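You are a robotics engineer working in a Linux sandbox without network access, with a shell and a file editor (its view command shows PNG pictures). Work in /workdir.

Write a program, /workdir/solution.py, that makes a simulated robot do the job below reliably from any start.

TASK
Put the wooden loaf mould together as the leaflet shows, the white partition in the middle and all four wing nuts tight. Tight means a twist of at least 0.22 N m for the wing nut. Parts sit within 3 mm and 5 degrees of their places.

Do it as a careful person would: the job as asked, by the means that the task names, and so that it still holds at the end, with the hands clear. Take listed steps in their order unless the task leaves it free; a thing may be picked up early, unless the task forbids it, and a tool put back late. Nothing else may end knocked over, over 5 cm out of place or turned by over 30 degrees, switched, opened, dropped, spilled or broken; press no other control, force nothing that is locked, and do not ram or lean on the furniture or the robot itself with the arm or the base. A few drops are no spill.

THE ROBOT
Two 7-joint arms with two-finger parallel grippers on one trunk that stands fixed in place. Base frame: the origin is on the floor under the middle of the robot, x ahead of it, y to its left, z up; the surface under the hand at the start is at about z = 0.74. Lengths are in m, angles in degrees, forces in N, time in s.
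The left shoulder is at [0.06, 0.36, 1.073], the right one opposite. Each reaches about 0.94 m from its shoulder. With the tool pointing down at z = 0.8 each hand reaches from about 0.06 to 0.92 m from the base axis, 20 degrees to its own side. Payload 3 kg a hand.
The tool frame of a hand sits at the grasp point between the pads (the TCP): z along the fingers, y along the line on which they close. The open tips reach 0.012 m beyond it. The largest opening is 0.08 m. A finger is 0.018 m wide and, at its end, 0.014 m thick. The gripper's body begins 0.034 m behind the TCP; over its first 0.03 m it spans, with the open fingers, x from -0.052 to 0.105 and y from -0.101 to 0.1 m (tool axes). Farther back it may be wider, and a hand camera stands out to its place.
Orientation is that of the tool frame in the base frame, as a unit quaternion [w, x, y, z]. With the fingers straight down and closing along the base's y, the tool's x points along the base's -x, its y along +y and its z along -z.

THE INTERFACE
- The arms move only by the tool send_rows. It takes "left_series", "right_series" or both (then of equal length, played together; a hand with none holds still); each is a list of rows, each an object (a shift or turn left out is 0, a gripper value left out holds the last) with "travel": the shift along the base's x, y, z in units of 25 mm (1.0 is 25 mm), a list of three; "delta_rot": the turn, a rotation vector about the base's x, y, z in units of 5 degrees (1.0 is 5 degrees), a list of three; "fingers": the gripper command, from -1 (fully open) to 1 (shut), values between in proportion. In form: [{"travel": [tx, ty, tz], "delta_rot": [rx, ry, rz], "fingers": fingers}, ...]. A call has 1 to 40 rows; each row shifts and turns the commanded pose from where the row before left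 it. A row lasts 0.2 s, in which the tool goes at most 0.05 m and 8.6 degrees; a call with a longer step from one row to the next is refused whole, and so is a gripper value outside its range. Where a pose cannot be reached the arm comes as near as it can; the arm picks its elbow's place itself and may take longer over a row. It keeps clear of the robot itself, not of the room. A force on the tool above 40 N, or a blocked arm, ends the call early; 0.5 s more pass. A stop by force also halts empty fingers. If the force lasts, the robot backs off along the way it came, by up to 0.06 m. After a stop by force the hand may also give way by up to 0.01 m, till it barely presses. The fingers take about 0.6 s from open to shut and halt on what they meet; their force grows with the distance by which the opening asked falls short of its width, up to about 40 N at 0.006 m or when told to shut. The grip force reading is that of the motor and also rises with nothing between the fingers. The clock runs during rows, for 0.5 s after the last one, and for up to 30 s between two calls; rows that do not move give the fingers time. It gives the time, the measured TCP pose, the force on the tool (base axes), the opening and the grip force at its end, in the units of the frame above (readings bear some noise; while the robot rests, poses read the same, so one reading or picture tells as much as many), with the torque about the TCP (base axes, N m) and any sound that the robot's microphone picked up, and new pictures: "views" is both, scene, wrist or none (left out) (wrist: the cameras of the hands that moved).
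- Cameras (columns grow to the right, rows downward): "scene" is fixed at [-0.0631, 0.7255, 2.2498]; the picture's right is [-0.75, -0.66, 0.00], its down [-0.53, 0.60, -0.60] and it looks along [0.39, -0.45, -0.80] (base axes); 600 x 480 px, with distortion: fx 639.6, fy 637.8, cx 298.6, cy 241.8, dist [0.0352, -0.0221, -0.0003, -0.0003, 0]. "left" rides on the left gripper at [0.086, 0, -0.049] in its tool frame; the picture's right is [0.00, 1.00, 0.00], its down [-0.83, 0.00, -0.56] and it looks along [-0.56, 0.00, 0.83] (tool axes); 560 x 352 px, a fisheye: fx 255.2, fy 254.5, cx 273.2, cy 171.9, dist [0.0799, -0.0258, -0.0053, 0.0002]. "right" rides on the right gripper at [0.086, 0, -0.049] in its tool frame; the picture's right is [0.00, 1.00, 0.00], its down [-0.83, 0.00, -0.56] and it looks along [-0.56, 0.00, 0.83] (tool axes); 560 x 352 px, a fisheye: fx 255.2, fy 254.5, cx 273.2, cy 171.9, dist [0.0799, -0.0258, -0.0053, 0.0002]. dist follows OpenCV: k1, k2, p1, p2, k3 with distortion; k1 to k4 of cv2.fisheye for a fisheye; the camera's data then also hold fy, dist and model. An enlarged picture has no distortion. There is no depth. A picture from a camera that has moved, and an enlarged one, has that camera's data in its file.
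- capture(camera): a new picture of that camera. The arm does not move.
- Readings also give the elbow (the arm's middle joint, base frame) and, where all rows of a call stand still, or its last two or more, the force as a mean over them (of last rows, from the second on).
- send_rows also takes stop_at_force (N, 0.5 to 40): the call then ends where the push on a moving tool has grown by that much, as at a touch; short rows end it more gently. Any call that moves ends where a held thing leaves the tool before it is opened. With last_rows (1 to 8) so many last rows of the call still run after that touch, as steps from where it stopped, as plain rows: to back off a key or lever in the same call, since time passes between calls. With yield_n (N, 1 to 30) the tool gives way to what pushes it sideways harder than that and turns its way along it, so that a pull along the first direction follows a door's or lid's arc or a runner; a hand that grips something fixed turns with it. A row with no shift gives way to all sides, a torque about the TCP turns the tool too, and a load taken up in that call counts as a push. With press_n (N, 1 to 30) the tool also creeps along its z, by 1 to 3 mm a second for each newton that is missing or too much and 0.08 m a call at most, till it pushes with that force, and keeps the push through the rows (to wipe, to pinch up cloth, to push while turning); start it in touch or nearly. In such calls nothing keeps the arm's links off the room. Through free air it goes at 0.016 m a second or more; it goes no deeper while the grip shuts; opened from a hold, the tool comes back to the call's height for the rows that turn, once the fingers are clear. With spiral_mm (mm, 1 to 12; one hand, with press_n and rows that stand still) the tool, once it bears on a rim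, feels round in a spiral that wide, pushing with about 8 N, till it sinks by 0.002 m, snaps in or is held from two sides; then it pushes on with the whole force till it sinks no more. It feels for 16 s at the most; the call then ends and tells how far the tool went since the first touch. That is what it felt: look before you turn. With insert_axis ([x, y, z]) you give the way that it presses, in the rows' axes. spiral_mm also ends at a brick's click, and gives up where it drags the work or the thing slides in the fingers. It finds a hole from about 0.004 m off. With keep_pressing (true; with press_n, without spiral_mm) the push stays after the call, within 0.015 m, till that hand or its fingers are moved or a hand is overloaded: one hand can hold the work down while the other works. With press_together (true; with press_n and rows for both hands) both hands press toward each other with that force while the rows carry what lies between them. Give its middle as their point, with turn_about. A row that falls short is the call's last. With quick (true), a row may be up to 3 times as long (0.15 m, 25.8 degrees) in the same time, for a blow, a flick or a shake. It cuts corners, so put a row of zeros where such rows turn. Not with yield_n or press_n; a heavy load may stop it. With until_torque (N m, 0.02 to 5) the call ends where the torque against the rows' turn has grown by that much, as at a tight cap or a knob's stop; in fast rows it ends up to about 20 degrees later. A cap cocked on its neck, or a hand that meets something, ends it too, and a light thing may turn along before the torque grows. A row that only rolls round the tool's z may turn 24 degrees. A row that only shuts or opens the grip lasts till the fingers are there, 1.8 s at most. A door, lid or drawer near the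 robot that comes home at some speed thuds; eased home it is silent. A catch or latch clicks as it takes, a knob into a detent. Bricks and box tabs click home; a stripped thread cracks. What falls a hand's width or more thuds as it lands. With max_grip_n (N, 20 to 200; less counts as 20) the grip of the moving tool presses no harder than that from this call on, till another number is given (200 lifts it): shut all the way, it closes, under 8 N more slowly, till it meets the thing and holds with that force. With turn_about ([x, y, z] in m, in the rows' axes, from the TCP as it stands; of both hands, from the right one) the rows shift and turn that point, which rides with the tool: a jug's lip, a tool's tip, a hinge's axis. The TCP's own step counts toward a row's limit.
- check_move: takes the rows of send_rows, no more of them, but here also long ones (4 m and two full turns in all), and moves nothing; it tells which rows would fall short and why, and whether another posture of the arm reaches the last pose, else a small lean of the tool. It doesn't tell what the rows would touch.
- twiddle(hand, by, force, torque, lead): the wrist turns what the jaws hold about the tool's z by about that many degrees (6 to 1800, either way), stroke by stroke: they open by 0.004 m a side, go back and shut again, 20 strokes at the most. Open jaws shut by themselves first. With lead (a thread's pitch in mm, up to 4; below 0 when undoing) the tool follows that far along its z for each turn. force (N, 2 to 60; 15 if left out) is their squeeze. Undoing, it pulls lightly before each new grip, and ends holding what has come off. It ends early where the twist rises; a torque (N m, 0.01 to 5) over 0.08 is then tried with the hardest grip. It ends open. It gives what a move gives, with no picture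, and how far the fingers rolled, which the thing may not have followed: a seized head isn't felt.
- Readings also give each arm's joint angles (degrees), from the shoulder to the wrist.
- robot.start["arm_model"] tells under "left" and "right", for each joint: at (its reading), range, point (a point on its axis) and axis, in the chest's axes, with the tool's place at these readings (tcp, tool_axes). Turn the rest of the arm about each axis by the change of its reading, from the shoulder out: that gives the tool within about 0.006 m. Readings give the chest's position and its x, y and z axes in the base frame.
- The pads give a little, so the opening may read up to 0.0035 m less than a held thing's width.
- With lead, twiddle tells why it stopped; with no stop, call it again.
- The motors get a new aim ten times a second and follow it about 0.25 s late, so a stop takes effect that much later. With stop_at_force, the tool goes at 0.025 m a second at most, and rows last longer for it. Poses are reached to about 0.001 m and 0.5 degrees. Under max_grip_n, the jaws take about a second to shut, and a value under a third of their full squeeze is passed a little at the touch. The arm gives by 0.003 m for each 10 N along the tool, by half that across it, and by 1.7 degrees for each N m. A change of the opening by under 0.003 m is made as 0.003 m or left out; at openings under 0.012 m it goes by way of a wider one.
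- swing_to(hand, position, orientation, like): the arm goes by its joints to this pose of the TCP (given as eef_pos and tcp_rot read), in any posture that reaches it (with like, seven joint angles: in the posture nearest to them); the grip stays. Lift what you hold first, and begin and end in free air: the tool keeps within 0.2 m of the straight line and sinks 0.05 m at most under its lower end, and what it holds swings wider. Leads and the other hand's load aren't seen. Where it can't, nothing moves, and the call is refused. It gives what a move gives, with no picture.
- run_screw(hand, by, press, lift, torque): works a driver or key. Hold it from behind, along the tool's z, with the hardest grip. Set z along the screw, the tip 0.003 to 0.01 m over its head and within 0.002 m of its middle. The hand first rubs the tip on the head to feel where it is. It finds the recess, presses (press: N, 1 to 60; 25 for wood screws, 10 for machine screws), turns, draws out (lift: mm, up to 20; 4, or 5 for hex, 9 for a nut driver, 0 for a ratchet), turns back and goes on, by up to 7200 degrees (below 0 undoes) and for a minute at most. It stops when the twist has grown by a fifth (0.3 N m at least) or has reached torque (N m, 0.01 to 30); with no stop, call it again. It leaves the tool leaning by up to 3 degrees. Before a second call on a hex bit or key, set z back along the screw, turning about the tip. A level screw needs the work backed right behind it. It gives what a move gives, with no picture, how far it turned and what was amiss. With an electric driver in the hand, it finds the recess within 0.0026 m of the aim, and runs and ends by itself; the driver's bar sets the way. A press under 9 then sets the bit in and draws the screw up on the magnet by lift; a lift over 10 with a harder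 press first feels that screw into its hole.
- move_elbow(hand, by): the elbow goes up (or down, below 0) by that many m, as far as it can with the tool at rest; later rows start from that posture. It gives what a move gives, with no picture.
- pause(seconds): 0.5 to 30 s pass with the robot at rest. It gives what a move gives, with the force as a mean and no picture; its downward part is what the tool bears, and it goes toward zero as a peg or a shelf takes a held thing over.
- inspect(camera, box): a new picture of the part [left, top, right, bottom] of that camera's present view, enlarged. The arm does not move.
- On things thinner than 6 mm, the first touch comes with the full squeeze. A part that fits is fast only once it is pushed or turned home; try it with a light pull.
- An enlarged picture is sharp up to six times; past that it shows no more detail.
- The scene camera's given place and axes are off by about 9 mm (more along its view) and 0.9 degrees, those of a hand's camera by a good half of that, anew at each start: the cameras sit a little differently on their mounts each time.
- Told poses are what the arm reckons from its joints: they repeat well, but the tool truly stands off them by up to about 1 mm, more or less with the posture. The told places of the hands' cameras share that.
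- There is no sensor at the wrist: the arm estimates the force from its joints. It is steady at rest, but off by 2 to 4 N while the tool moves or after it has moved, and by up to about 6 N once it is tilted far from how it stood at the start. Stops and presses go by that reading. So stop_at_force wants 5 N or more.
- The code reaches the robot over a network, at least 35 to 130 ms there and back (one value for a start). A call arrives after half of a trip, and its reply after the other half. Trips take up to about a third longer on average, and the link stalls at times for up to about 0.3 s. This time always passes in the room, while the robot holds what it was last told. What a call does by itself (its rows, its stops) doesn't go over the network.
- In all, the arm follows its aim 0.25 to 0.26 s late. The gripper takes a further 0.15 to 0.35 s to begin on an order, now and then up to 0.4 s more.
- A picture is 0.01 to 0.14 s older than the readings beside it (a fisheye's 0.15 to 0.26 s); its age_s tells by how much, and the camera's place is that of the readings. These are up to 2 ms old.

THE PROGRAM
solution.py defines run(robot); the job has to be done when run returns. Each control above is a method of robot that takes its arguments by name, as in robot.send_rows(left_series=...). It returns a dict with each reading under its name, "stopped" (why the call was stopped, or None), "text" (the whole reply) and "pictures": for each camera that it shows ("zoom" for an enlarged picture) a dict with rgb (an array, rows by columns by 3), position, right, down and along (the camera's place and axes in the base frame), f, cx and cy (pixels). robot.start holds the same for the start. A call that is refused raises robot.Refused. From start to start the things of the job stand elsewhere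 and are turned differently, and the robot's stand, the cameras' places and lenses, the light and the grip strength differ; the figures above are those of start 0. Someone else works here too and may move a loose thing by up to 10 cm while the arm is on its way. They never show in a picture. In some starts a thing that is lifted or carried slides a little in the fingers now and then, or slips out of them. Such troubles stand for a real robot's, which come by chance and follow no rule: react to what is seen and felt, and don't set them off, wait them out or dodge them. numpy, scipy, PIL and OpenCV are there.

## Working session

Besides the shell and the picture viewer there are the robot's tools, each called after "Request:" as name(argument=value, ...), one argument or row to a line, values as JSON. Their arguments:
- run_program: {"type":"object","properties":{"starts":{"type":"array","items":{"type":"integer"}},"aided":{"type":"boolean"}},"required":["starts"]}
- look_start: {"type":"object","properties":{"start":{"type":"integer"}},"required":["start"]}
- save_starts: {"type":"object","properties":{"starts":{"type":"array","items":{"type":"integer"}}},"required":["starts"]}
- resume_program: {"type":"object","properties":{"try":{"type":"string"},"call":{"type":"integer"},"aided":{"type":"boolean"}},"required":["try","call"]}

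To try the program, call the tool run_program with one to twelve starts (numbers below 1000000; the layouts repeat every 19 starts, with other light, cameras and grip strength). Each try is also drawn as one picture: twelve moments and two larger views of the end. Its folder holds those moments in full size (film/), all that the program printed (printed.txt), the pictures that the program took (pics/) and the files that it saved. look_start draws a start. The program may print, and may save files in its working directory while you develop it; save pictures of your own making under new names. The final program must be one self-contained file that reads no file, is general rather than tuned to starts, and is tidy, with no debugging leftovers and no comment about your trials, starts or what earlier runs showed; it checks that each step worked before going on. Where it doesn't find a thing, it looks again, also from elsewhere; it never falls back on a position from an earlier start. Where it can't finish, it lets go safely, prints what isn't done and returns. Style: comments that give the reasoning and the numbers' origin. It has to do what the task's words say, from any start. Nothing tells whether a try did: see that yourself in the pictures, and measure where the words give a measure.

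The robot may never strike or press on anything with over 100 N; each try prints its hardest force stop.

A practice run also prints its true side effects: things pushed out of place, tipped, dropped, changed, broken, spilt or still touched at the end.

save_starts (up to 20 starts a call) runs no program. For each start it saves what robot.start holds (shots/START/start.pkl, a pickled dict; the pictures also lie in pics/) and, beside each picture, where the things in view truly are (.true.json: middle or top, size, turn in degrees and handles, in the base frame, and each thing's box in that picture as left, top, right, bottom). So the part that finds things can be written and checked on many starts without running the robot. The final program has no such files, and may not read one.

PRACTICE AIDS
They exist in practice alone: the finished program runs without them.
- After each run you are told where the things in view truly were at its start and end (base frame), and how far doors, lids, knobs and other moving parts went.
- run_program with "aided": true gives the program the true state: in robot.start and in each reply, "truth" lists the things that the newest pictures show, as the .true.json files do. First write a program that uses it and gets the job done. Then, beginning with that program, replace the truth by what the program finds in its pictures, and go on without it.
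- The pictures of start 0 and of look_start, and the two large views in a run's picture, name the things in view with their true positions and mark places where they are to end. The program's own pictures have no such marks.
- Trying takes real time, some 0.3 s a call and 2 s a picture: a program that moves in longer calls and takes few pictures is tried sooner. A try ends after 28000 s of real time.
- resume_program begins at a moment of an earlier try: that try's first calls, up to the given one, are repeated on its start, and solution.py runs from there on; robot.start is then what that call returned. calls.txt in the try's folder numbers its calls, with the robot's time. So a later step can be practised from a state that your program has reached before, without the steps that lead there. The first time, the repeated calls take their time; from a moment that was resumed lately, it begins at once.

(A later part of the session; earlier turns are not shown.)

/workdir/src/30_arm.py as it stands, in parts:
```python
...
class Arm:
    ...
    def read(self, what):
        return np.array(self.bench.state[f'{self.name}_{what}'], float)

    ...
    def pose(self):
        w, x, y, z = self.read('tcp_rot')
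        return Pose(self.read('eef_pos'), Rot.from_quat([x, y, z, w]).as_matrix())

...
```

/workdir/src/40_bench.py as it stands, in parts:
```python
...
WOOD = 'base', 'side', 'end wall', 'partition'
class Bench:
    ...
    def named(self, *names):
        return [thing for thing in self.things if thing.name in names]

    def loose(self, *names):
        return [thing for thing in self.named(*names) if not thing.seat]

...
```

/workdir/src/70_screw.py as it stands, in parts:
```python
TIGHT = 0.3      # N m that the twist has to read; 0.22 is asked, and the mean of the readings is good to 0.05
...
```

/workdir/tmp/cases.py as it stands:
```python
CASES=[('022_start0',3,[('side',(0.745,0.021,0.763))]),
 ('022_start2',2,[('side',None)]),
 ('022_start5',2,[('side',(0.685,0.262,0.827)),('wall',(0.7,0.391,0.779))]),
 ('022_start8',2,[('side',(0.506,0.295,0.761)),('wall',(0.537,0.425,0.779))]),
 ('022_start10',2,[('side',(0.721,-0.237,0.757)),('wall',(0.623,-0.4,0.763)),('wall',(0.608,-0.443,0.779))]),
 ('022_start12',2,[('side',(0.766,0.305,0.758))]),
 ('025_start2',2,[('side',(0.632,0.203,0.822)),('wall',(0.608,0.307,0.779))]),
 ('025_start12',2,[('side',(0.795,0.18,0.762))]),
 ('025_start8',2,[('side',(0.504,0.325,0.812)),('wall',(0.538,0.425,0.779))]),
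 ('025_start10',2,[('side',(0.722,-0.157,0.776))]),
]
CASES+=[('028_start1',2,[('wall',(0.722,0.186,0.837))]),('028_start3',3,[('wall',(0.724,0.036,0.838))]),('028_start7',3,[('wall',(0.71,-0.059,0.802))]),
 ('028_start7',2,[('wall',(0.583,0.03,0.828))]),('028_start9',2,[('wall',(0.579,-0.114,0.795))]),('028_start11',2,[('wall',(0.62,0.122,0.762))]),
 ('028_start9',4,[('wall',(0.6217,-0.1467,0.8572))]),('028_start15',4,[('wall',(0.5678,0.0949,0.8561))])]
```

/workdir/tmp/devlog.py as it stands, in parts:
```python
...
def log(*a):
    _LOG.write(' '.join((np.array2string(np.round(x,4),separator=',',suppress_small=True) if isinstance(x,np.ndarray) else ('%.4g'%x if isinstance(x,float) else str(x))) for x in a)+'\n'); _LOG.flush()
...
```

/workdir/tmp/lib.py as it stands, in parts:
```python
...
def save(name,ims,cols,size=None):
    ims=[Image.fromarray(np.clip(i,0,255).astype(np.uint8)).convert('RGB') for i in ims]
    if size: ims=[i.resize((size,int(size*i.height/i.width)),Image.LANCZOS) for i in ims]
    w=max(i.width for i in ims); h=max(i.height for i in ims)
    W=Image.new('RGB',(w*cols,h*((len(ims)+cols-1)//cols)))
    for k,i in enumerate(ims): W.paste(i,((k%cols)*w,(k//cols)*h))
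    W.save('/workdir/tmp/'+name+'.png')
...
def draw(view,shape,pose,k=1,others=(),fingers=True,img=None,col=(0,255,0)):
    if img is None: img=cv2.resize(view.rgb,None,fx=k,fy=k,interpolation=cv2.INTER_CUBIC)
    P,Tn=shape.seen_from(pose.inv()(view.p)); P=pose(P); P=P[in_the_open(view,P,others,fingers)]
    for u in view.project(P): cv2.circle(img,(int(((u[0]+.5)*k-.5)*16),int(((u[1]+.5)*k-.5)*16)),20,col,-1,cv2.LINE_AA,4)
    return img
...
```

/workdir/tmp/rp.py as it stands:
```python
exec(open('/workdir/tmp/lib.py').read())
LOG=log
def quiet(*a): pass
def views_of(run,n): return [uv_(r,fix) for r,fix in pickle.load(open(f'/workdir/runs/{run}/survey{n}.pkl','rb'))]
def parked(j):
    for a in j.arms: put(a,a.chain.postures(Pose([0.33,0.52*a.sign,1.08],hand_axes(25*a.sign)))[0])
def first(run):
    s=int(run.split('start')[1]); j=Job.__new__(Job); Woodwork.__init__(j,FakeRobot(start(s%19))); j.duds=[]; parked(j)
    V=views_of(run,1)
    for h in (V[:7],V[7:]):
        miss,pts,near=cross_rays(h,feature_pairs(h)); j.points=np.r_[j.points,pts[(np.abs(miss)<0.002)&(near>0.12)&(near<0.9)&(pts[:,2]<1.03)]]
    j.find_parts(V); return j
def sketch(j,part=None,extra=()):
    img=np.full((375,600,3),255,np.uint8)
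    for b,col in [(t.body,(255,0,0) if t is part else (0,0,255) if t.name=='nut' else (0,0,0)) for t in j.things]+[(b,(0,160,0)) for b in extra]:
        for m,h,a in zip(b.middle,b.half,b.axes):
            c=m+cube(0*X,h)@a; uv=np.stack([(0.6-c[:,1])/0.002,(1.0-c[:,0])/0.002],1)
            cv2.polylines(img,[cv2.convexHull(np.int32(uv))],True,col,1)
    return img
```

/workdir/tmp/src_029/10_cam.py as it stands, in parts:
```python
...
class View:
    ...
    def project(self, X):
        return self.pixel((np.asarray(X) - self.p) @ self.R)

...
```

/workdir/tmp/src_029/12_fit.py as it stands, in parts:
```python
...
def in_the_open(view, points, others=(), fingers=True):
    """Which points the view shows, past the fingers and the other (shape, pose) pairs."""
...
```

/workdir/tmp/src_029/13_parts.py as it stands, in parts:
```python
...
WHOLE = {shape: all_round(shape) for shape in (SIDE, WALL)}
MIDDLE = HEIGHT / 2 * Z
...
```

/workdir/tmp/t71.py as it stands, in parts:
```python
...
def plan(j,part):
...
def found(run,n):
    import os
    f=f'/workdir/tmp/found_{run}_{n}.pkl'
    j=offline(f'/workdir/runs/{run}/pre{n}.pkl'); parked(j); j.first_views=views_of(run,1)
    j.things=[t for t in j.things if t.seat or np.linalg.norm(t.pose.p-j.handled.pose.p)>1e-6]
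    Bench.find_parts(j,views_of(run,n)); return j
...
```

Request:
run_program(
  starts=[0,2,25,44,48,50],
)

```text
start 0: the program ran to its end; ended at 2156 s after 1262 calls; force stops 0; side effects: none; picture: runs/030_start0/film.png
truly, at the start (base frame, m): studded base board middle [0.628, -0.056, 0.786], turned -35.0 degrees; grooved side middle [0.619, 0.203, 0.779], turned -7.0 degrees; end wall middle [0.671, 0.299, 0.779], turned -97.0 degrees; grooved side middle [0.64, -0.276, 0.779], turned -6.0 degrees; end wall middle [0.671, -0.357, 0.779], turned -96.0 degrees; loaf partition middle [0.663, -0.427, 0.779], turned -96.0 degrees; wing nut middle [0.751, 0.263, 0.752], turned 167.0 degrees; wing nut middle [0.664, 0.386, 0.749], turned -172.0 degrees; wing nut middle [0.495, -0.311, 0.752], turned -62.0 degrees; wing nut middle [0.741, -0.371, 0.752], turned -90.0 degrees; right mould parts board middle [0.632, -0.348, 0.749], turned -96.0 degrees; left mould parts board middle [0.627, 0.274, 0.749], turned -97.0 degrees
truly, at the end (base frame, m): studded base board middle [0.611, -0.057, 0.786], turned -35.0 degrees; grooved side middle [0.64, -0.014, 0.79], turned 145.0 degrees; end wall middle [0.532, 0.0, 0.79], turned 145.0 degrees; grooved side middle [0.58, -0.1, 0.79], turned -35.0 degrees; end wall middle [0.688, -0.113, 0.79], turned -35.0 degrees; loaf partition middle [0.61, -0.057, 0.79], turned -35.0 degrees; wing nut middle [0.484, -0.032, 0.833], turned -39.0 degrees; wing nut middle [0.544, 0.053, 0.833], turned 144.0 degrees; wing nut middle [0.678, -0.168, 0.833], turned -3.0 degrees; wing nut middle [0.737, -0.082, 0.833], turned -41.0 degrees

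start 2: the program ran to its end; ended at 1237 s after 667 calls; force stops 7, the hardest at 40 N; side effects: none; picture: runs/030_start2/film.png
truly, at the start (base frame, m): studded base board middle [0.62, -0.03, 0.786], turned -90.0 degrees; grooved side middle [0.623, 0.2, 0.779], turned -162.0 degrees; end wall middle [0.608, 0.303, 0.779], turned -90.0 degrees; grooved side middle [0.739, -0.252, 0.779], turned 83.0 degrees; end wall middle [0.64, -0.329, 0.779], turned -95.0 degrees; loaf partition middle [0.634, -0.399, 0.779], turned -95.0 degrees; wing nut middle [0.433, 0.304, 0.752], turned 175.0 degrees; wing nut middle [0.609, 0.354, 0.752], turned -83.0 degrees; wing nut middle [0.646, -0.226, 0.752], turned -68.0 degrees; wing nut middle [0.529, -0.422, 0.751], turned 17.0 degrees; right mould parts board middle [0.6, -0.321, 0.749], turned -95.0 degrees; left mould parts board middle [0.568, 0.273, 0.749], turned -90.0 degrees; loaf mould leaflet middle [0.905, -0.148, 0.873], turned -83.0 degrees
truly, at the end (base frame, m): studded base board middle [0.619, -0.03, 0.786], turned -90.0 degrees; grooved side middle [0.566, -0.03, 0.79], turned -90.0 degrees; end wall middle [0.608, 0.303, 0.779], turned -90.0 degrees; grooved side middle [0.672, -0.03, 0.79], turned 90.0 degrees; end wall middle [0.505, -0.272, 0.751], turned -111.0 degrees; loaf partition middle [0.634, -0.399, 0.779], turned -95.0 degrees; wing nut middle [0.432, 0.304, 0.752], turned 175.0 degrees; wing nut middle [0.609, 0.355, 0.752], turned -83.0 degrees; wing nut middle [0.646, -0.226, 0.752], turned -68.0 degrees; wing nut middle [0.529, -0.422, 0.751], turned 17.0 degrees

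start 25: the program ran to its end; ended at 2513 s after 1486 calls; force stops 1, the hardest at 40 N; side effects: none; picture: runs/030_start25/film.png
truly, at the start (base frame, m): studded base board middle [0.673, -0.067, 0.786], turned -141.0 degrees; grooved side middle [0.605, 0.179, 0.779], turned -169.0 degrees; end wall middle [0.678, 0.261, 0.779], turned -83.0 degrees; grooved side middle [0.663, -0.298, 0.779], turned 0.0 degrees; end wall middle [0.703, -0.375, 0.779], turned -90.0 degrees; loaf partition middle [0.703, -0.445, 0.779], turned -90.0 degrees; wing nut middle [0.478, 0.217, 0.748], turned -81.0 degrees; wing nut middle [0.475, 0.262, 0.748], turned -8.0 degrees; wing nut middle [0.512, -0.39, 0.752], turned 51.0 degrees; wing nut middle [0.701, -0.485, 0.75], turned 46.0 degrees; right mould parts board middle [0.663, -0.37, 0.749], turned -90.0 degrees; left mould parts board middle [0.642, 0.226, 0.749], turned -83.0 degrees
truly, at the end (base frame, m): studded base board middle [0.632, -0.065, 0.786], turned -142.0 degrees; grooved side middle [0.598, -0.023, 0.79], turned -142.0 degrees; end wall middle [0.705, -0.005, 0.79], turned 38.0 degrees; grooved side middle [0.663, -0.107, 0.79], turned 38.0 degrees; end wall middle [0.557, -0.126, 0.79], turned 38.0 degrees; loaf partition middle [0.631, -0.066, 0.79], turned 38.0 degrees; wing nut middle [0.757, -0.033, 0.833], turned 24.0 degrees; wing nut middle [0.693, 0.049, 0.833], turned 107.0 degrees; wing nut middle [0.507, -0.096, 0.833], turned -54.0 degrees; wing nut middle [0.571, -0.178, 0.833], turned -62.0 degrees

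start 44: the program ran to its end; ended at 2281 s after 1285 calls; force stops 0; side effects: none; picture: runs/030_start44/film.png
truly, at the start (base frame, m): studded base board middle [0.673, -0.068, 0.786], turned -141.0 degrees; grooved side middle [0.605, 0.179, 0.779], turned -169.0 degrees; end wall middle [0.678, 0.26, 0.779], turned -83.0 degrees; grooved side middle [0.663, -0.298, 0.779], turned 0.0 degrees; end wall middle [0.703, -0.375, 0.779], turned -90.0 degrees; loaf partition middle [0.702, -0.445, 0.779], turned -90.0 degrees; wing nut middle [0.478, 0.217, 0.748], turned -81.0 degrees; wing nut middle [0.475, 0.262, 0.748], turned -8.0 degrees; wing nut middle [0.512, -0.39, 0.752], turned 50.0 degrees; wing nut middle [0.7, -0.485, 0.75], turned 46.0 degrees; right mould parts board middle [0.663, -0.37, 0.749], turned -90.0 degrees; left mould parts board middle [0.642, 0.226, 0.749], turned -83.0 degrees; loaf mould leaflet middle [0.955, 0.015, 0.873], turned -93.0 degrees
truly, at the end (base frame, m): studded base board middle [0.632, -0.064, 0.786], turned -142.0 degrees; grooved side middle [0.599, -0.023, 0.79], turned -142.0 degrees; end wall middle [0.706, -0.005, 0.79], turned 38.0 degrees; grooved side middle [0.662, -0.105, 0.79], turned 38.0 degrees; end wall middle [0.556, -0.124, 0.79], turned -142.0 degrees; loaf partition middle [0.63, -0.064, 0.79], turned -142.0 degrees; wing nut middle [0.507, -0.095, 0.833], turned -58.0 degrees; wing nut middle [0.694, 0.049, 0.833], turned 119.0 degrees; wing nut middle [0.57, -0.177, 0.833], turned -74.0 degrees; wing nut middle [0.757, -0.033, 0.833], turned -156.0 degrees

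start 48: the program ran to its end; ended at 2295 s after 1352 calls; force stops 1, the hardest at 40 N; side effects: none; picture: runs/030_start48/film.png
truly, at the start (base frame, m): studded base board middle [0.622, -0.049, 0.786], turned 89.0 degrees; grooved side middle [0.463, 0.139, 0.779], turned -113.0 degrees; end wall middle [0.615, 0.29, 0.779], turned -90.0 degrees; grooved side middle [0.602, -0.286, 0.779], turned -13.0 degrees; end wall middle [0.624, -0.37, 0.779], turned -103.0 degrees; loaf partition middle [0.609, -0.438, 0.779], turned -103.0 degrees; wing nut middle [0.707, 0.279, 0.752], turned 21.0 degrees; wing nut middle [0.703, 0.329, 0.752], turned 153.0 degrees; wing nut middle [0.455, -0.161, 0.746], turned -19.0 degrees; wing nut middle [0.533, -0.377, 0.752], turned 30.0 degrees; left mould parts board middle [0.574, 0.26, 0.749], turned -90.0 degrees; right mould parts board middle [0.586, -0.356, 0.749], turned -103.0 degrees; loaf mould leaflet middle [0.925, -0.145, 0.873], turned -90.0 degrees
truly, at the end (base frame, m): studded base board middle [0.621, -0.05, 0.786], turned 89.0 degrees; grooved side middle [0.568, -0.05, 0.79], turned -91.0 degrees; end wall middle [0.623, 0.045, 0.79], turned 88.0 degrees; grooved side middle [0.673, -0.052, 0.79], turned 88.0 degrees; end wall middle [0.617, -0.147, 0.79], turned 88.0 degrees; loaf partition middle [0.621, -0.051, 0.79], turned -92.0 degrees; wing nut middle [0.676, 0.067, 0.833], turned 158.0 degrees; wing nut middle [0.572, 0.069, 0.833], turned -58.0 degrees; wing nut middle [0.566, -0.167, 0.833], turned 122.0 degrees; wing nut middle [0.67, -0.169, 0.833], turned -8.0 degrees

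start 50: the program ran to its end; ended at 1946 s after 1074 calls; force stops 0; side effects: none; picture: runs/030_start50/film.png
truly, at the start (base frame, m): studded base board middle [0.654, 0.07, 0.786], turned -80.0 degrees; grooved side middle [0.592, 0.279, 0.779], turned 11.0 degrees; end wall middle [0.661, 0.421, 0.779], turned -82.0 degrees; grooved side middle [0.486, -0.301, 0.779], turned -89.0 degrees; end wall middle [0.647, -0.241, 0.779], turned -80.0 degrees; loaf partition middle [0.659, -0.31, 0.779], turned -80.0 degrees; wing nut middle [0.731, 0.37, 0.752], turned 48.0 degrees; wing nut middle [0.47, 0.402, 0.751], turned -161.0 degrees; wing nut middle [0.564, -0.134, 0.749], turned -155.0 degrees; wing nut middle [0.566, -0.291, 0.752], turned 108.0 degrees; right mould parts board middle [0.607, -0.243, 0.749], turned -80.0 degrees; left mould parts board middle [0.626, 0.386, 0.749], turned -82.0 degrees
truly, at the end (base frame, m): studded base board middle [0.653, 0.069, 0.786], turned -81.0 degrees; grooved side middle [0.705, 0.077, 0.79], turned 99.0 degrees; end wall middle [0.637, 0.163, 0.79], turned -81.0 degrees; grooved side middle [0.602, 0.06, 0.79], turned -81.0 degrees; end wall middle [0.668, -0.026, 0.79], turned -81.0 degrees; loaf partition middle [0.653, 0.068, 0.79], turned 99.0 degrees; wing nut middle [0.686, 0.194, 0.833], turned -7.0 degrees; wing nut middle [0.583, 0.177, 0.833], turned 104.0 degrees; wing nut middle [0.621, -0.056, 0.833], turned 82.0 degrees; wing nut middle [0.724, -0.039, 0.833], turned -6.0 degrees
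```

```bash
cd /workdir; cat > tmp/dg.sh <<'E'
#!/bin/bash
for d in /workdir/runs/$1_start*; do echo "== $(basename $d) shuts $(grep -c ' shut t' $d/log.txt) pinches $(grep -c 'pinched t' $d/log.txt)"; grep -E "^EXC|^FALLEN|^STAND|^SLIDE|^OPEN|PRINT the mould|not done|GUARD|Traceback|^TIGHT" $d/log.txt | sed 's/ > line > send > call//; s/EXC carry_on > /! /; s/ > /./g' | awk '/^TIGHT/{printf "T%s ",$2; next} {print}' | cut -c1-${2:-130}; done
E
chmod +x tmp/dg.sh; tmp/dg.sh 030; grep -h CPU runs/030_start{0,2,25}/log.txt
```

```text
== 030_start0 shuts 7 pinches 14
! put_next.take.shift.line.send.g.call: the partition slipped out of the fingers
T6.237 ! put_nut.turn_over.set_down.come_down.travel.line.send.g.call: the nut slipped out of the fingers
T6.282 ! put_nut.study: a nut is not where it seemed to be
T6.233 T6.213 PRINT the mould is put together
== 030_start2 shuts 3 pinches 0
! put_next.put_wall.travel.line.send.g.call: the end wall slipped out of the fingers
FALLEN end wall [ 0.5043,-0.2715, 0.7487] [0.01,1.  ,0.1 ] 0.7738
SLIDE end wall right [0.036,0.   ,0.   ] 4 lean 0 [   6.,  11.,   5., 146.,  -3.,  22.,-167.]
! stand_up.slide_out: the end wall has been slid into the open
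FALLEN end wall [ 0.5046,-0.2714, 0.7484] [0.01,0.99,0.11] 0.7865
SLIDE end wall right [-0.024, 0.   , 0.   ] 3 lean 0 [   6.,  11.,   5., 146.,  -3.,  22.,-167.]
! stand_up.slide_out: the end wall has been slid into the open
FALLEN end wall [ 0.5022,-0.271 , 0.7486] [0.  ,0.99,0.11] 0.7741
SLIDE end wall right [0.036,0.   ,0.   ] 4 lean 0 [   6.,  11.,   5., 147.,  -3.,  22.,-167.]
! stand_up.slide_out: the end wall has been slid into the open
FALLEN end wall [ 0.5027,-0.2711, 0.7488] [0. ,1. ,0.1] 0.7745
SLIDE end wall right [0.036,0.   ,0.   ] 4 lean 0 [   6.,  11.,   5., 147.,  -3.,  22.,-167.]
! stand_up.slide_out: the end wall has been slid into the open
FALLEN end wall [ 0.5031,-0.2711, 0.7484] [0.  ,0.99,0.11] 0.7725
SLIDE end wall right [0.036,0.   ,0.   ] 4 lean 0 [   6.,  11.,   5., 146.,  -3.,  22.,-167.]
! stand_up.slide_out: the end wall has been slid into the open
FALLEN end wall [ 0.5037,-0.2709, 0.7487] [-0.  , 0.99, 0.1 ] 0.7859
SLIDE end wall right [0.036,0.   ,0.   ] 4 lean 0 [   6.,  11.,   5., 146.,  -3.,  22.,-167.]
! stand_up.slide_out: the end wall has been slid into the open
FALLEN end wall [ 0.5042,-0.2708, 0.7488] [-0.01, 1.  , 0.1 ] 0.7768
SLIDE end wall right [0.036,0.   ,0.   ] 4 lean 0 [   6.,  11.,   5., 146.,  -3.,  22.,-167.]
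! stand_up.slide_out: the end wall has been slid into the open
FALLEN end wall [ 0.5044,-0.2713, 0.7484] [0.  ,0.99,0.11] 0.7831
SLIDE end wall right [0.036,0.   ,0.   ] 4 lean 0 [   6.,  11.,   5., 146.,  -3.,  22.,-167.]
! stand_up.slide_out: the end wall has been slid into the open
PRINT not done: 3 wooden parts not in place, 4 nuts not tight
== 030_start25 shuts 12 pinches 14
! put_next.put_wall.travel.line.send.g.call: the end wall slipped out of the fingers
FALLEN end wall [ 0.6346,-0.2787, 0.75  ] [-0.02, 1.  , 0.04] 0.762
STAND end wall right lean 37 [0.03 ,0.014,0.033] 0.08 [-15., 35.,  7.,107., 37., 59., 48.] 0
STAND end wall right lean 54 [0.015 ,0.    ,0.0563] 0.024 [-20., 59., 13., 64., 28., 96., 43.] 0
! put_next.put_wall: a wall does not go into its grooves
! put_next.put_wall: a wall does not go into its grooves
! put_next.take.shift.line.send.g.call: the partition slipped out of the fingers
T6.204 T6.233 T6.268 ! put_nut.turn_over.set_down.come_down.travel.line.send.g.call: the nut slipped out of the fingers
T6.269 PRINT the mould is put together
== 030_start44 shuts 7 pinches 16
! put_next.take.shift.line.send.g.call: the side slipped out of the fingers
T6.259 T6.213 T6.223 ! put_nut.study: a nut is not where it seemed to be
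! put_nut.turn_over.set_down.come_down.travel.line.send.g.call: the nut slipped out of the fingers
! put_nut.turn_over.set_down.come_down.line.send.g.call: the nut slipped out of the fingers
T6.237 PRINT the mould is put together
== 030_start48 shuts 7 pinches 12
! put_next.put_wall.travel.line.send.g.call: the end wall slipped out of the fingers
! put_next.take.shift.line.send.g.call: the partition slipped out of the fingers
T6.262 ! put_nut.turn_over.set_down.come_down.travel.line.send.g.call: the nut slipped out of the fingers
! put_nut.study: a nut is not where it seemed to be
! put_nut.turn_over.set_down.come_down.travel.line.send.g.call: the nut slipped out of the fingers
T6.218 T6.29 T6.342 PRINT the mould is put together
== 030_start50 shuts 6 pinches 11
! put_next.put_wall.travel.line.send.g.call: the end wall slipped out of the fingers
T6.272 T6.306 ! put_nut.turn_over.set_down.come_down.travel.line.send.g.call: the nut slipped out of the fingers
T6.188 T6.262 PRINT the mould is put together
CPU 145 wall 2231 {'find_parts': 62, 'search': 33, 'fit_nut': 24, 'route': 6, 'best_way': 5, 'find_stud': 2, 'turning_grip': 2, 'resting_place': 2, 'calibrate': 2, 'call': 2, 'roll_room': 1, 'zoom': 1, 'look': 1, 'keep': 0, '__init__': 0, 'dump': 0}
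CPU 257 wall 1183 {'find_parts': 229, 'find_fallen': 112, 'best_way': 3, 'route': 3, 'calibrate': 1, 'look': 1, 'call': 1, '__init__': 0, 'keep': 0, 'zoom': 0, 'dump': 0}
CPU 195 wall 2517 {'find_parts': 101, 'search': 31, 'fit_nut': 23, 'find_fallen': 13, 'best_way': 10, 'route': 9, 'standing_place': 3, 'turning_grip': 2, 'call': 2, 'resting_place': 2, 'find_stud': 1, 'calibrate': 1, 'look': 1, 'zoom': 1, 'roll_room': 1, 'keep': 1, '__init__': 0, 'dump': 0}
```

```bash
cd /workdir; grep -E -A4 "^SLIDE" runs/030_start2/log.txt | grep -E "on it|slid t" | cut -c1-260 | head -8; echo; awk '/^STAND/{n++} n==2' runs/030_start25/log.txt | grep -vE "^\s+\[k|^found|fallen|in place|^spots|travel" | head -75 | cut -c1-170
```

```text
   on it 2.1 t=336.0 [ 0.5045,-0.2708, 0.7682] F [ 0.9,-1.1, 1.9] T [0.18,0.04,0.21] op 0.0000 q7 -174 
   slid t=337.1 [ 0.5077,-0.2711, 0.7682] F [-0.6,-1.2, 0.9] T [ 0.18,-0.06, 0.1 ] op 0.0000 q7 -174 stopped in row 3 (right hand): the force on the tool passed its limit at 40 N (the readings are from after the stop); the commanded pose is now the measured on
   on it 2.4 t=461.8 [ 0.5045,-0.2706, 0.7682] F [-0.2,-1.5, 1. ] T [ 0.12,-0.1 , 0.14] op 0.0000 q7 -162 
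   slid t=463.0 [ 0.4833,-0.2714, 0.7683] F [ 4.7,-3.3, 6. ] T [0.2 ,0.16,0.05] op 0.0000 q7 -161 
   on it 2.3 t=586.6 [ 0.503 ,-0.2702, 0.7683] F [ 0.7,-0.4, 0.4] T [-0.03, 0.04, 0.22] op 0.0000 q7 -166 
   slid t=587.7 [ 0.5056,-0.2706, 0.7682] F [ 0.3,-0.2, 0.5] T [-0.1 ,-0.01, 0.13] op 0.0007 q7 -166 stopped in row 3 (right hand): the force on the tool passed its limit at 40 N (the readings are from after the stop); the commanded pose is now the measured on
   on it 2.2 t=711.2 [ 0.5032,-0.2702, 0.7684] F [ 1.7,-1.1, 1.9] T [0.12,0.09,0.  ] op 0.0000 q7 -174 
   slid t=712.3 [ 0.5073,-0.2706, 0.7684] F [ 1.3,-0.8, 2.4] T [ 0.09,-0.01,-0.07] op 0.0028 q7 -174 stopped in row 3 (right hand): the force on the tool passed its limit at 40 N (the readings are from after the stop); the commanded pose is now the measured on

STAND end wall right lean 54 [0.015 ,0.    ,0.0563] 0.024 [-20., 59., 13., 64., 28., 96., 43.] 0
   refit [-2.1576,-1.7251,-0.0891] [0.  ,0.  ,1.85] 0.7569 51
   shut t=369.9 [ 0.6744,-0.3088, 0.8065] F [1.1,0.1,0.6] T [0.06,0.09,0.02] op 0.0097 q7 32 
   hold [-0.7894,-0.1132, 0.139 ] [-0.08, 0.4 ,-0.04] 0.8795 30 op 0.0097 1
   aside [ 0.6637,-0.2874, 0.779 ] lean 36 [  -8.,  26.,  11., 122.,  67.,  28.,-118.]
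   hold [-3.0954, 0.2115, 1.6941] [ 0.16, 0.72,-0.05] 0.7889 28 op 0.0097 1
   stood 1.5 t=382.6 [ 0.6546,-0.3036, 0.8031] F [0.4,1.2,1.3] T [-0.05, 0.22, 0.05] op 0.0097 q7 -127 
end wall right [0.   ,0.   ,0.053] 0.026 0.8757
   refit [-0.7045,-1.7251,-0.106 ] [-0.  ,-0.  ,-0.14] 0.6956 48
   shut t=399.6 [ 0.6627,-0.2897, 0.799 ] F [-0.6, 0.3, 0.6] T [-0.1 , 0.01, 0.01] op 0.0097 q7 -60 
   hold [-2.5974, 0.0932, 1.4494] [0.08,0.74,0.  ] 0.701 54 op 0.0097 1
   hold [-1.3325, 0.5296, 1.9398] [ 0.46,-0.4 , 0.05] 0.6658 56 op 0.0097 16
   refit [0.2411,0.1712,0.5406] [0.02,0.01,0.08] 0.5793 418
   refit [-0.347 ,-0.3216, 0.0383] [ 0.01,-0.  ,-0.07] 0.5947 140
   groove 0.486 51
   refit [-0.1641, 0.4617,-0.1484] [ 0.  , 0.01,-0.04] 0.7436 142
   groove 0.5018 43
   push 48.2 t=416.9 [ 0.5572,-0.1208, 0.8615] F [0.3,0. ,0.4] T [-0.06, 0.  ,-0.13] op 0.0097 q7 -102 stopped in row 5 (ri
   push 31.8 t=418.7 [ 0.5565,-0.117 , 0.8451] F [-0.2, 0.5, 2.3] T [0.02,0.09,0.01] op 0.0097 q7 -100 stopped in row 6 (ri
   hold [10.1233,-0.2938,-6.5878] [-0.16,-0.13,-0.21] 0.356 52 op 0.0097 16
   refit [1.5103,1.1649,0.0625] [-0.02,-0.  , 0.06] 0.5663 418
   refit [-0.5332,-0.3524,-0.0009] [ 0.01, 0.01,-0.06] 0.593 140
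   groove 0.4636 51
   refit [-0.1246, 0.4967,-0.2847] [0.,0.,0.] 0.7158 142
   groove 0.4335 43
   push 37.8 t=433.4 [ 0.5591,-0.1225, 0.8511] F [2.7,1.8,0.8] T [0.09,0.06,0.14] op 0.0097 q7 -102 stopped in row 6 (ri
   push 35.7 t=434.8 [ 0.5592,-0.1223, 0.849 ] F [1.3,2.8,2.9] T [-0.25,-0.19,-0.03] op 0.0097 q7 -101 stopped in row 4 (ri
   hold [ 4.1282,-0.4509,-2.2725] [-0.23, 0.26,-0.37] 0.342 54 op 0.0097 16
   refit [1.4436,1.0093,0.0863] [-0.01, 0.03,-0.08] 0.5587 418
   refit [-0.5437,-0.2896,-0.0275] [ 0.01,-0.01, 0.17] 0.5728 140
   groove 0.4603 51
   refit [-0.2054, 0.7821,-0.4116] [ 0.  , 0.01,-0.13] 0.7271 142
   groove 0.5056 43
   push 36.0 t=449.6 [ 0.5589,-0.1226, 0.8493] F [ 1.4, 2.8,-0.8] T [0.05,0.22,0.11] op 0.0097 q7 -102 stopped in row 6 (ri
   push 35.9 t=450.8 [ 0.5593,-0.1228, 0.8492] F [-0.3, 2.3, 4.1] T [-0.18, 0.11, 0.08] op 0.0097 q7 -100 stopped in row 4 (ri
EXC carry_on > put_next > put_wall: a wall does not go into its grooves
TROUBLE 2 t 453
PRINT a wall does not go into its grooves; looking again
   aside [ 0.6637,-0.2874, 0.779 ] lean 1 [   4.,  28.,   2., 114.,  -2.,  39.,-112.]
   hold [  0.687 , -0.5673,-11.9209] [-0.33, 0.02,-0.21] 0.3504 42 op 0.0097 16
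   stood 11.2 t=461.4 [ 0.6659,-0.2913, 0.8135] F [ 0.4,-0.1, 1.2] T [0.02,0.09,0.09] op 0.0097 q7 -115 
CHECKPOINT pre3 t 466.6
mould [ 0.6335,-0.0606, 0.7399] 0.6165
end wall right [0.   ,0.   ,0.053] 0.026 0.9499
   refit [-0.7425, 0.4039,-0.116 ] [ 0.  ,-0.  ,-0.04] 0.6755 52
   shut t=573.5 [ 0.6838,-0.3234, 0.7983] F [ 1. , 0.3,-0.7] T [-0.08, 0.2 , 0.  ] op 0.0097 q7 -114 
   hold [-1.7719,-0.0342, 0.3234] [-0.01, 0.04, 0.02] 0.7391 54 op 0.0097 1
   hold [-2.1114, 0.3092, 2.0271] [0.17,0.44,0.17] 0.6183 54 op 0.0097 16
   refit [-0.1466,-0.0264, 0.4714] [-0.05,-0.02,-0.14] 0.5881 422
   refit [ 0.1019,-0.3517,-0.1468] [-0.  , 0.  , 0.22] 0.7968 146
   groove 0.5871 52
   refit [0.0639,0.3797,0.3986] [ 0.01,-0.  , 0.07] 0.6322 140
   groove 0.4442 50
   push 50.7 t=592.9 [ 0.5558,-0.124 , 0.863 ] F [ 1. , 0.1,-0.7] T [0.11,0.27,0.24] op 0.0097 q7 70 stopped in row 5 (ri
   push 40.2 t=594.6 [ 0.5586,-0.126 , 0.8525] F [1.6,0.3,0.5] T [-0.03, 0.25,-0.16] op 0.0097 q7 69 stopped in row 5 (ri
   hold [ -0.1781, -0.2468,-12.0479] [-0.15, 0.4 ,-0.14] 0.448 42 op 0.0097 16
   refit [ 1.4845, 1.2115,-0.0032] [-0.01, 0.03,-0.06] 0.5829 422
   refit [ 0.0489,-0.3553,-0.2585] [-0.01, 0.01, 0.12] 0.7814 146
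   groove 0.5296 52
   refit [0.0261,0.219 ,0.3431] [ 0.01,-0.01, 0.03] 0.6451 140
   groove 0.3146 50
   push 56.2 t=609.1 [ 0.5538,-0.1203, 0.8564] F [ 0.9, 0.2,-0.1] T [-0.1 , 0.25,-0.08] op 0.0097 q7 71 stopped in row 3 (ri
   push 51.7 t=610.4 [ 0.5559,-0.1224, 0.8519] F [ 1.1,-0.8, 2.1] T [0.15,0.19,0.  ] op 0.0097 q7 70 stopped in row 4 (ri
   hold [ 8.8642,-0.046 ,-4.1961] [ 0.04, 0.4 ,-0.11] 0.4665 40 op 0.0097 16
   refit [ 1.6765, 1.2049,-0.0764] [-0.03, 0.01,-0.03] 0.5624 411
   refit [ 0.1311,-0.4339,-0.2922] [-0.01, 0.  , 0.11] 0.772 141
   groove 0.5269 47
   refit [0.0564,0.2661,0.3211] [ 0.02,-0.01, 0.04] 0.6432 135
   groove 0.4034 48
   push 53.6 t=624.9 [ 0.5583,-0.1253, 0.8497] F [-1. , 1.6, 2.5] T [-0.02, 0.27, 0.08] op 0.0097 q7 71 stopped in row 3 (ri
   push 46.7 t=626.3 [ 0.5611,-0.126 , 0.8428] F [4. ,3.8,1.5] T [-0.08, 0.06, 0.11] op 0.0097 q7 70 stopped in row 4 (ri
EXC carry_on > put_next > put_wall: a wall does not go into its grooves
TROUBLE 3 t 628
PRINT a wall does not go into its grooves; looking again
   aside [ 0.6636,-0.2876, 0.779 ] lean 1 [  5., 30.,  2.,114., -3., 35., 69.]
```

```bash
cd /workdir; python3 - <<'E'
import glob,re
import numpy as np
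for f in sorted(glob.glob('runs/029*/log.txt')+glob.glob('runs/030*/log.txt')):
    L=open(f).read().split('\n'); out=[]; nuts=[]
    for l in L:
        m=re.match(r'\s+shut t=.*op ([\d.]+)',l)
        if m: out.append('|'+('S' if float(m.group(1))>0.02 else 'w'))
        m=re.match(r'\s+hold \[([^\]]*)\] \[([^\]]*)\] ([\d.e-]+)',l)
        if m:
            v=[float(x) for x in m.group(1).split(',')]; r=[float(x) for x in m.group(2).split(',')]
            out.append('%.1f,%.1f'%(v[0],v[2])+('r%.0f'%r[1] if abs(r[1])>1 else '')+('?' if float(m.group(3))<0.5 else ''))
        m=re.match(r'\s+nut hold \[([^\]]*)\] \[([^\]]*)\] \[([^\]]*)\] tilt (\d+) ([\d.]+)',l)
        if m:
            v=[float(x) for x in m.group(2).split(',')]; r=[float(x) for x in m.group(3).split(',')]
            if np.hypot(v[0],v[2])>2.2 or abs(r[1])>12: nuts.append('%.1f,%.1f r%.0f %s'%(v[0],v[2],r[1],m.group(5)[:4]))
    print(f[5:-8],' '.join(out)[:330]); print('       nuts',nuts)
E
```

```text
029_start100 |S -0.1,0.7 -0.0,0.6 |S 0.0,-0.2 -0.1,-0.1 |w -2.6,0.6 -1.8,0.7 |w -1.4,2.3 0.2,-1.7 |w -1.0,1.2 0.5,0.1
       nuts []
029_start101 |S -0.4,0.5 -0.7,0.0 |S |S -1.0,0.4 -0.4,0.1 |w -1.1,1.5 0.7,-1.7 |w -0.5,0.2r-2 -0.4,-0.1 |w -0.2,0.1r1 -0.1,-0.1
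       nuts ['0.3,2.5 r42 0.70']
029_start102 |S 0.4,0.9 0.4,0.5 |S |S 0.7,-0.5 0.5,0.1 |w -0.7,0.9 -1.1,0.4 |w -0.9,2.0 -1.4,1.5 |w 0.8,-0.9 0.4,0.9r1
       nuts []
029_start103 |S -0.3,-0.1 -0.5,0.1 |S |S -0.0,-0.2 -0.0,0.2 |w -1.3,1.2 -0.5,0.1 |w -2.2,-4.4? |S -1.1,-2.0? |S -0.2,0.2 -0.5,0.9 |w 0.3,1.5 |S -1.0,0.8?
       nuts []
029_start104 |S -0.3,0.6 -0.5,0.2 |S |S -0.1,-0.0 0.1,-0.5 |w -0.6,-0.6 -0.0,-0.6 |w -0.9,-0.4 0.2,-0.9 |w -0.5,-0.2 1.2,-1.9
       nuts ['-6.0,-1.8 r25 0.39']
029_start105 |S 0.7,0.1 0.8,-0.2 |S 0.8,0.3 0.4,0.2 |w -2.1,1.5 0.9,-1.8 |w -1.3,1.0 -1.0,0.7 |w -0.4,0.3 0.8,-0.6
       nuts []
030_start0 |S 0.1,0.2 0.1,0.1 |S |S 0.0,0.5 -1.0,0.2 |w -2.1,0.6 -0.9,-0.2 |w -0.1,1.0 -0.2,-0.7 |w |w -0.5,-0.5 0.5,-0.6
       nuts ['-4.8,-0.5 r1 0.71']
030_start2 |S -0.6,0.7 -0.2,0.1 |S 0.2,-0.5 0.0,-0.2 |w -1.4,1.2
       nuts []
030_start25 |S 0.4,-0.9 0.6,-0.9 |S |S -0.7,0.8 -0.4,0.0 |w -1.1,0.5 |S 1.1,-0.6 0.3,0.5 |w -0.8,0.1 -3.1,1.7 |w -2.6,1.4 -1.3,1.9 10.1,-6.6? 4.1,-2.3? 0.7,-11.9? |w -1.8,0.3 -2.1,2.0 -0.2,-12.0? 8.9,-4.2? -1.3,-10.9 |w -1.0,1.4 -2.8,2.1 |w -2.9,1.3 -0.9,0.5 |w |w -0.2,-0.2 0.9,0.1
       nuts []
030_start44 |S -0.6,0.3 -0.3,-0.3 |S |S |S -0.7,-0.1 -0.4,-0.1 |w -0.7,-1.2 0.3,-1.4 |w -1.9,-0.5 -1.4,-0.1 |w -0.4,-0.2 0.5,-0.5
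       nuts ['1.9,-1.2 r-1 0.78']
030_start48 |S 1.0,-1.4 0.5,-0.7 |S 0.2,0.3 0.0,0.1 |w -0.7,-0.4 |w -0.5,-2.0 0.6,-0.8 |w -1.3,-0.5 -0.2,-0.2 |w |w -0.1,0.0 -0.4,-0.3
       nuts ['7.3,7.3 r22 0.11']
030_start50 |S -0.2,-0.7 -0.2,-0.0 |S -0.9,0.4 -0.5,0.3 |w -1.4,1.3 -1.1,1.0 |w -2.1,1.4 |w -1.6,1.1 -0.1,0.3 |w 0.6,0.1 0.5,-1.6
       nuts []
```

```bash
cd /workdir; cat > tmp/t73.py <<'E'
__name__='x'
exec(open('/workdir/tmp/t71.py').read())
run,n=sys.argv[1],int(sys.argv[2])
j=found(run,n); part=[p for p in j.loose(*WOOD) if p.fallen][0]; V=views_of(run,n)
m=part.pose(MIDDLE); ims=[]
for v in sorted(V,key=lambda v:np.linalg.norm(v.p-m))[:6]:
    if not in_the_open(v,m[None])[0]: continue
    img=draw(v,WHOLE[part.shape],part.pose,5)
    for b in j.named('board'): draw(v,b.shape,b.pose,5,img=img,col=(0,0,255))
    u=(v.project(m[None])[0]*5).astype(int); img=np.pad(img,((300,300),(300,300),(0,0))); ims.append(img[u[1]+50:u[1]+550,u[0]+50:u[0]+550])
save('a',ims[:3]+[sketch(j,part)],2,500)
LOG(plan(j,part))
E
python3 tmp/t73.py 030_start2 2
```

```text
   FALLEN end wall [ 0.5043,-0.2715, 0.7487] [0.01,1.  ,0.1 ] 0.7738
 | NONE picks [0, 0] SLIDE right [0.04 0.   0.  ] n4 lean 0 3s
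```

View /workdir/tmp/a.png

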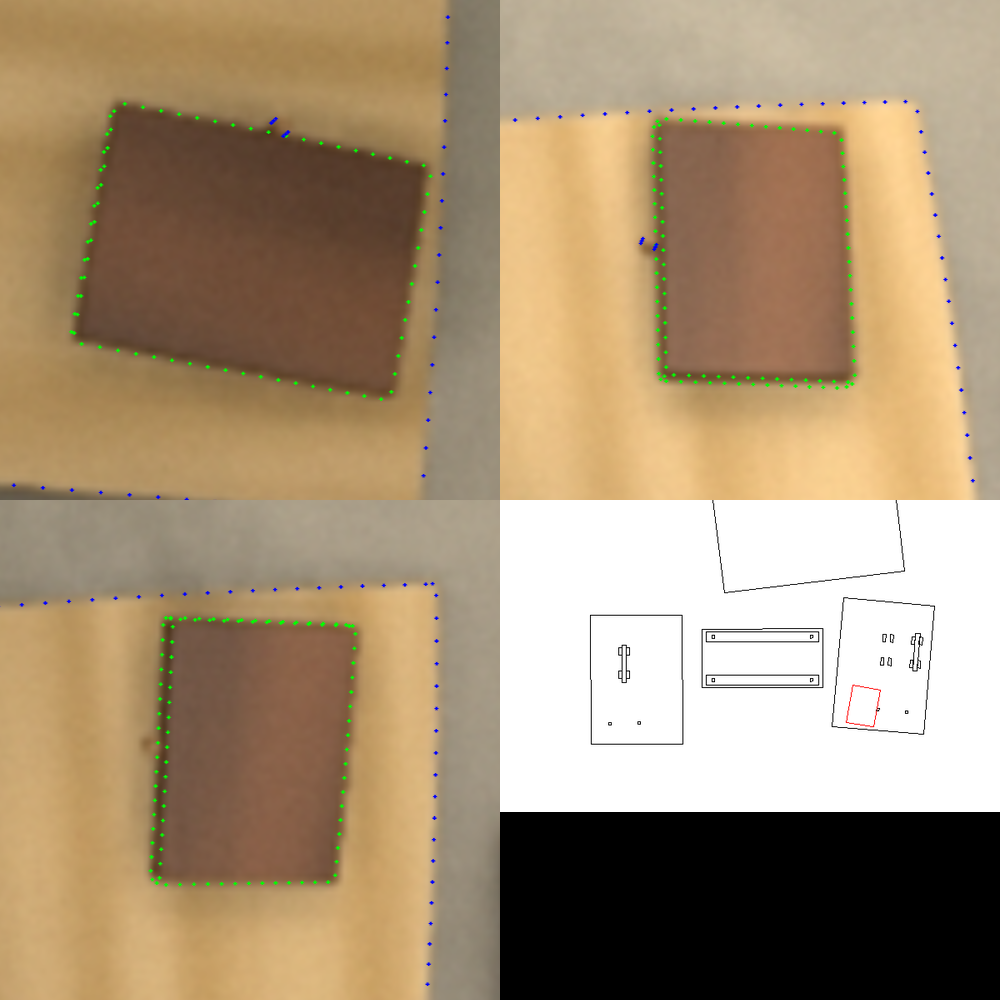

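```bash
cd /workdir; for s in 0 44 48; do echo == $s; grep -E "^spots|^NUT|^EXC|^study|   support" runs/030_start$s/log.txt | grep -B5 -A4 "not where it seemed" | cut -c1-230; done
```

```text
== 0
   support 0.6954 [-0.4074, 0.2463, 0.5407] tilt 0
NUT [0.764,0.196,0.742] [0.118,0.052,0.083] left 1428
   support 0.6112 [0.7922,3.7448,3.5767] tilt 1
study left [0.7648,0.1997,0.7556] tilt 1 roll 0 settled 0.5
   support 0.1861 [  9.3734,-15.4541, -5.8365] tilt 23
EXC carry_on > put_nut > study: a nut is not where it seemed to be
spots [([0.702, 0.266], 0.24), ([0.742, -0.372], 0.22), ([0.528, -0.33], 0.13), ([0.532, 0.35], 0.13), ([0.52, -0.398], 0.12), ([0.522, 0.282], 0.11), ([0.684, -0.428], 0.08)]
NUT [0.702,0.266,0.742] [0.118,0.052,0.083] left 1554
   support 0.6206 [ 2.5204,-2.0002, 3.6823] tilt 0
study left [0.7045,0.264 ,0.7557] tilt 0 roll 0 settled 0.4
== 44
   support 0.6802 [ 0.0372,13.8654,-9.4277] tilt 98
study right [ 0.693 ,-0.3983, 0.7517] tilt 98 roll 10 settled 0.4
   support 0.6996 [-9.1544,11.6572,-1.5381] tilt 98
study right [ 0.6839,-0.4   , 0.7521] tilt 98 roll 0 settled 0.0
   support 0.201 [ -1.2131,-16.2449, -6.9802] tilt 100
EXC carry_on > put_nut > study: a nut is not where it seemed to be
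spots [([0.7, -0.34], 0.22), ([0.552, -0.36], 0.12), ([0.532, 0.276], 0.12), ([0.552, -0.428], 0.12), ([0.54, 0.208], 0.11), ([0.662, -0.368], 0.08), ([0.644, 0.258], 0.07)]
NUT [ 0.7  ,-0.34 , 0.742] [ 0.118,-0.052, 0.083] right 1738
   support 0.6632 [-0.2813, 3.5159,-0.149 ] tilt 98
study right [ 0.6997,-0.3365, 0.7519] tilt 98 roll -12 settled 0.2
== 48
spots [([0.544, -0.256], 0.24), ([0.708, 0.282], 0.24), ([0.7, 0.326], 0.19), ([0.486, -0.33], 0.13), ([0.47, 0.322], 0.12), ([0.47, -0.396], 0.12), ([0.472, 0.254], 0.11)]
NUT [ 0.544,-0.256, 0.742] [-0.118,-0.052, 0.083] right 1066
   support 0.684 [-4.2611, 3.3762,-0.0593] tilt 99
study right [ 0.5397,-0.2526, 0.7519] tilt 99 roll -11 settled 0.1
   support 0.06142 [12.1327,17.7193, 8.8676] tilt 129
EXC carry_on > put_nut > study: a nut is not where it seemed to be
spots [([0.542, -0.254], 0.23), ([0.71, 0.282], 0.23), ([0.7, 0.324], 0.21), ([0.488, -0.328], 0.13), ([0.472, -0.396], 0.13), ([0.472, 0.322], 0.13), ([0.472, 0.254], 0.11)]
NUT [ 0.542,-0.254, 0.742] [-0.118,-0.052, 0.083] right 1220
   support 0.6702 [-1.2352, 2.0583, 0.1533] tilt 98
study right [ 0.5408,-0.2519, 0.7522] tilt 98 roll -10 settled -0.1
```

```bash
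cd /workdir; for s in 0 48; do echo == $s; grep -vE "^\s+\[k" runs/030_start$s/log.txt | grep -B12 "not where it seemed$\|EXC.*not where it seemed" | cut -c1-170; done
```

```text
== 0
TIGHT 6.282 1428
NUT [0.764,0.196,0.742] [0.118,0.052,0.083] left 1428
   travel t 1432 [0.764,0.196,0.855] top 0.88 off 0.3 0.5 elbow 0.07 sunk 0.01 q7 13
   find [0.26, 0.3, 0.34, 0.61]
   support 0.6112 [0.7922,3.7448,3.5767] tilt 1
study left [0.7648,0.1997,0.7556] tilt 1 roll 0 settled 0.5
   travel t 1446 [0.7648,0.1997,0.8352] top 0.85 off 0.7 0.2 elbow 0.01 sunk -0.00 q7 -2
   down err [-0.0222,-0.2134,-1.3   ] [1.6,0. ,2.4] None
   pinched t=1453.9 [0.7649,0.1995,0.7639] F [1.5,0. ,2.2] T [-0.01, 0.26, 0.08] op 0.0000 q7 5 
   travel t 1459 [0.7648,0.1997,0.855 ] top 0.85 off 0.5 0.4 elbow 0.01 sunk -0.00 q7 -2
   find [0.15, 0.15, 0.15, 0.17]
   support 0.1861 [  9.3734,-15.4541, -5.8365] tilt 23
EXC carry_on > put_nut > study: a nut is not where it seemed to be
== 48
   travel t 1096 [ 0.538 ,-0.2553, 0.8289] top 0.85 off 0.7 0.1 elbow 0.02 sunk 0.00 q7 5
   down err [-0.0313, 0.4128,-0.6191] [-1.2, 0.1, 3.6] None
   pinched t=1102.9 [ 0.5385,-0.2547, 0.7589] F [0. ,1.5,0.2] T [-0.06,-0.16, 0.18] op 0.0364 q7 -82 
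   find [0.04, 0.04, 0.04, 0.04]
   find [0.07, 0.07, 0.08, 0.08]
   nut hold [ 2.1712, 0.4493,14.8308] [ 7.3089,-1.1219, 7.2822] [-10.9, 22.2, -3.8] tilt 106 0.118 op 0.0364 True
   set down [ 0.5353,-0.3004, 0.7599] tilt 90 lean 12 [  9., 15., -2.,142.,-31., 21., 96.]
   travel t 1114 [ 0.5353,-0.3004, 0.8299] top 0.83 off 0.6 0.2 elbow 0.02 sunk 0.00 q7 -6
   down err [ 0.1569,-0.0445,-0.1811] [-1. , 0.7, 2.5] None
   travel t 1124 [ 0.5356,-0.3039, 0.855 ] top 0.85 off 0.5 0.3 elbow 0.02 sunk 0.00 q7 -5
   find [0.04, 0.04, 0.05, 0.06]
   support 0.06142 [12.1327,17.7193, 8.8676] tilt 129
EXC carry_on > put_nut > study: a nut is not where it seemed to be
```

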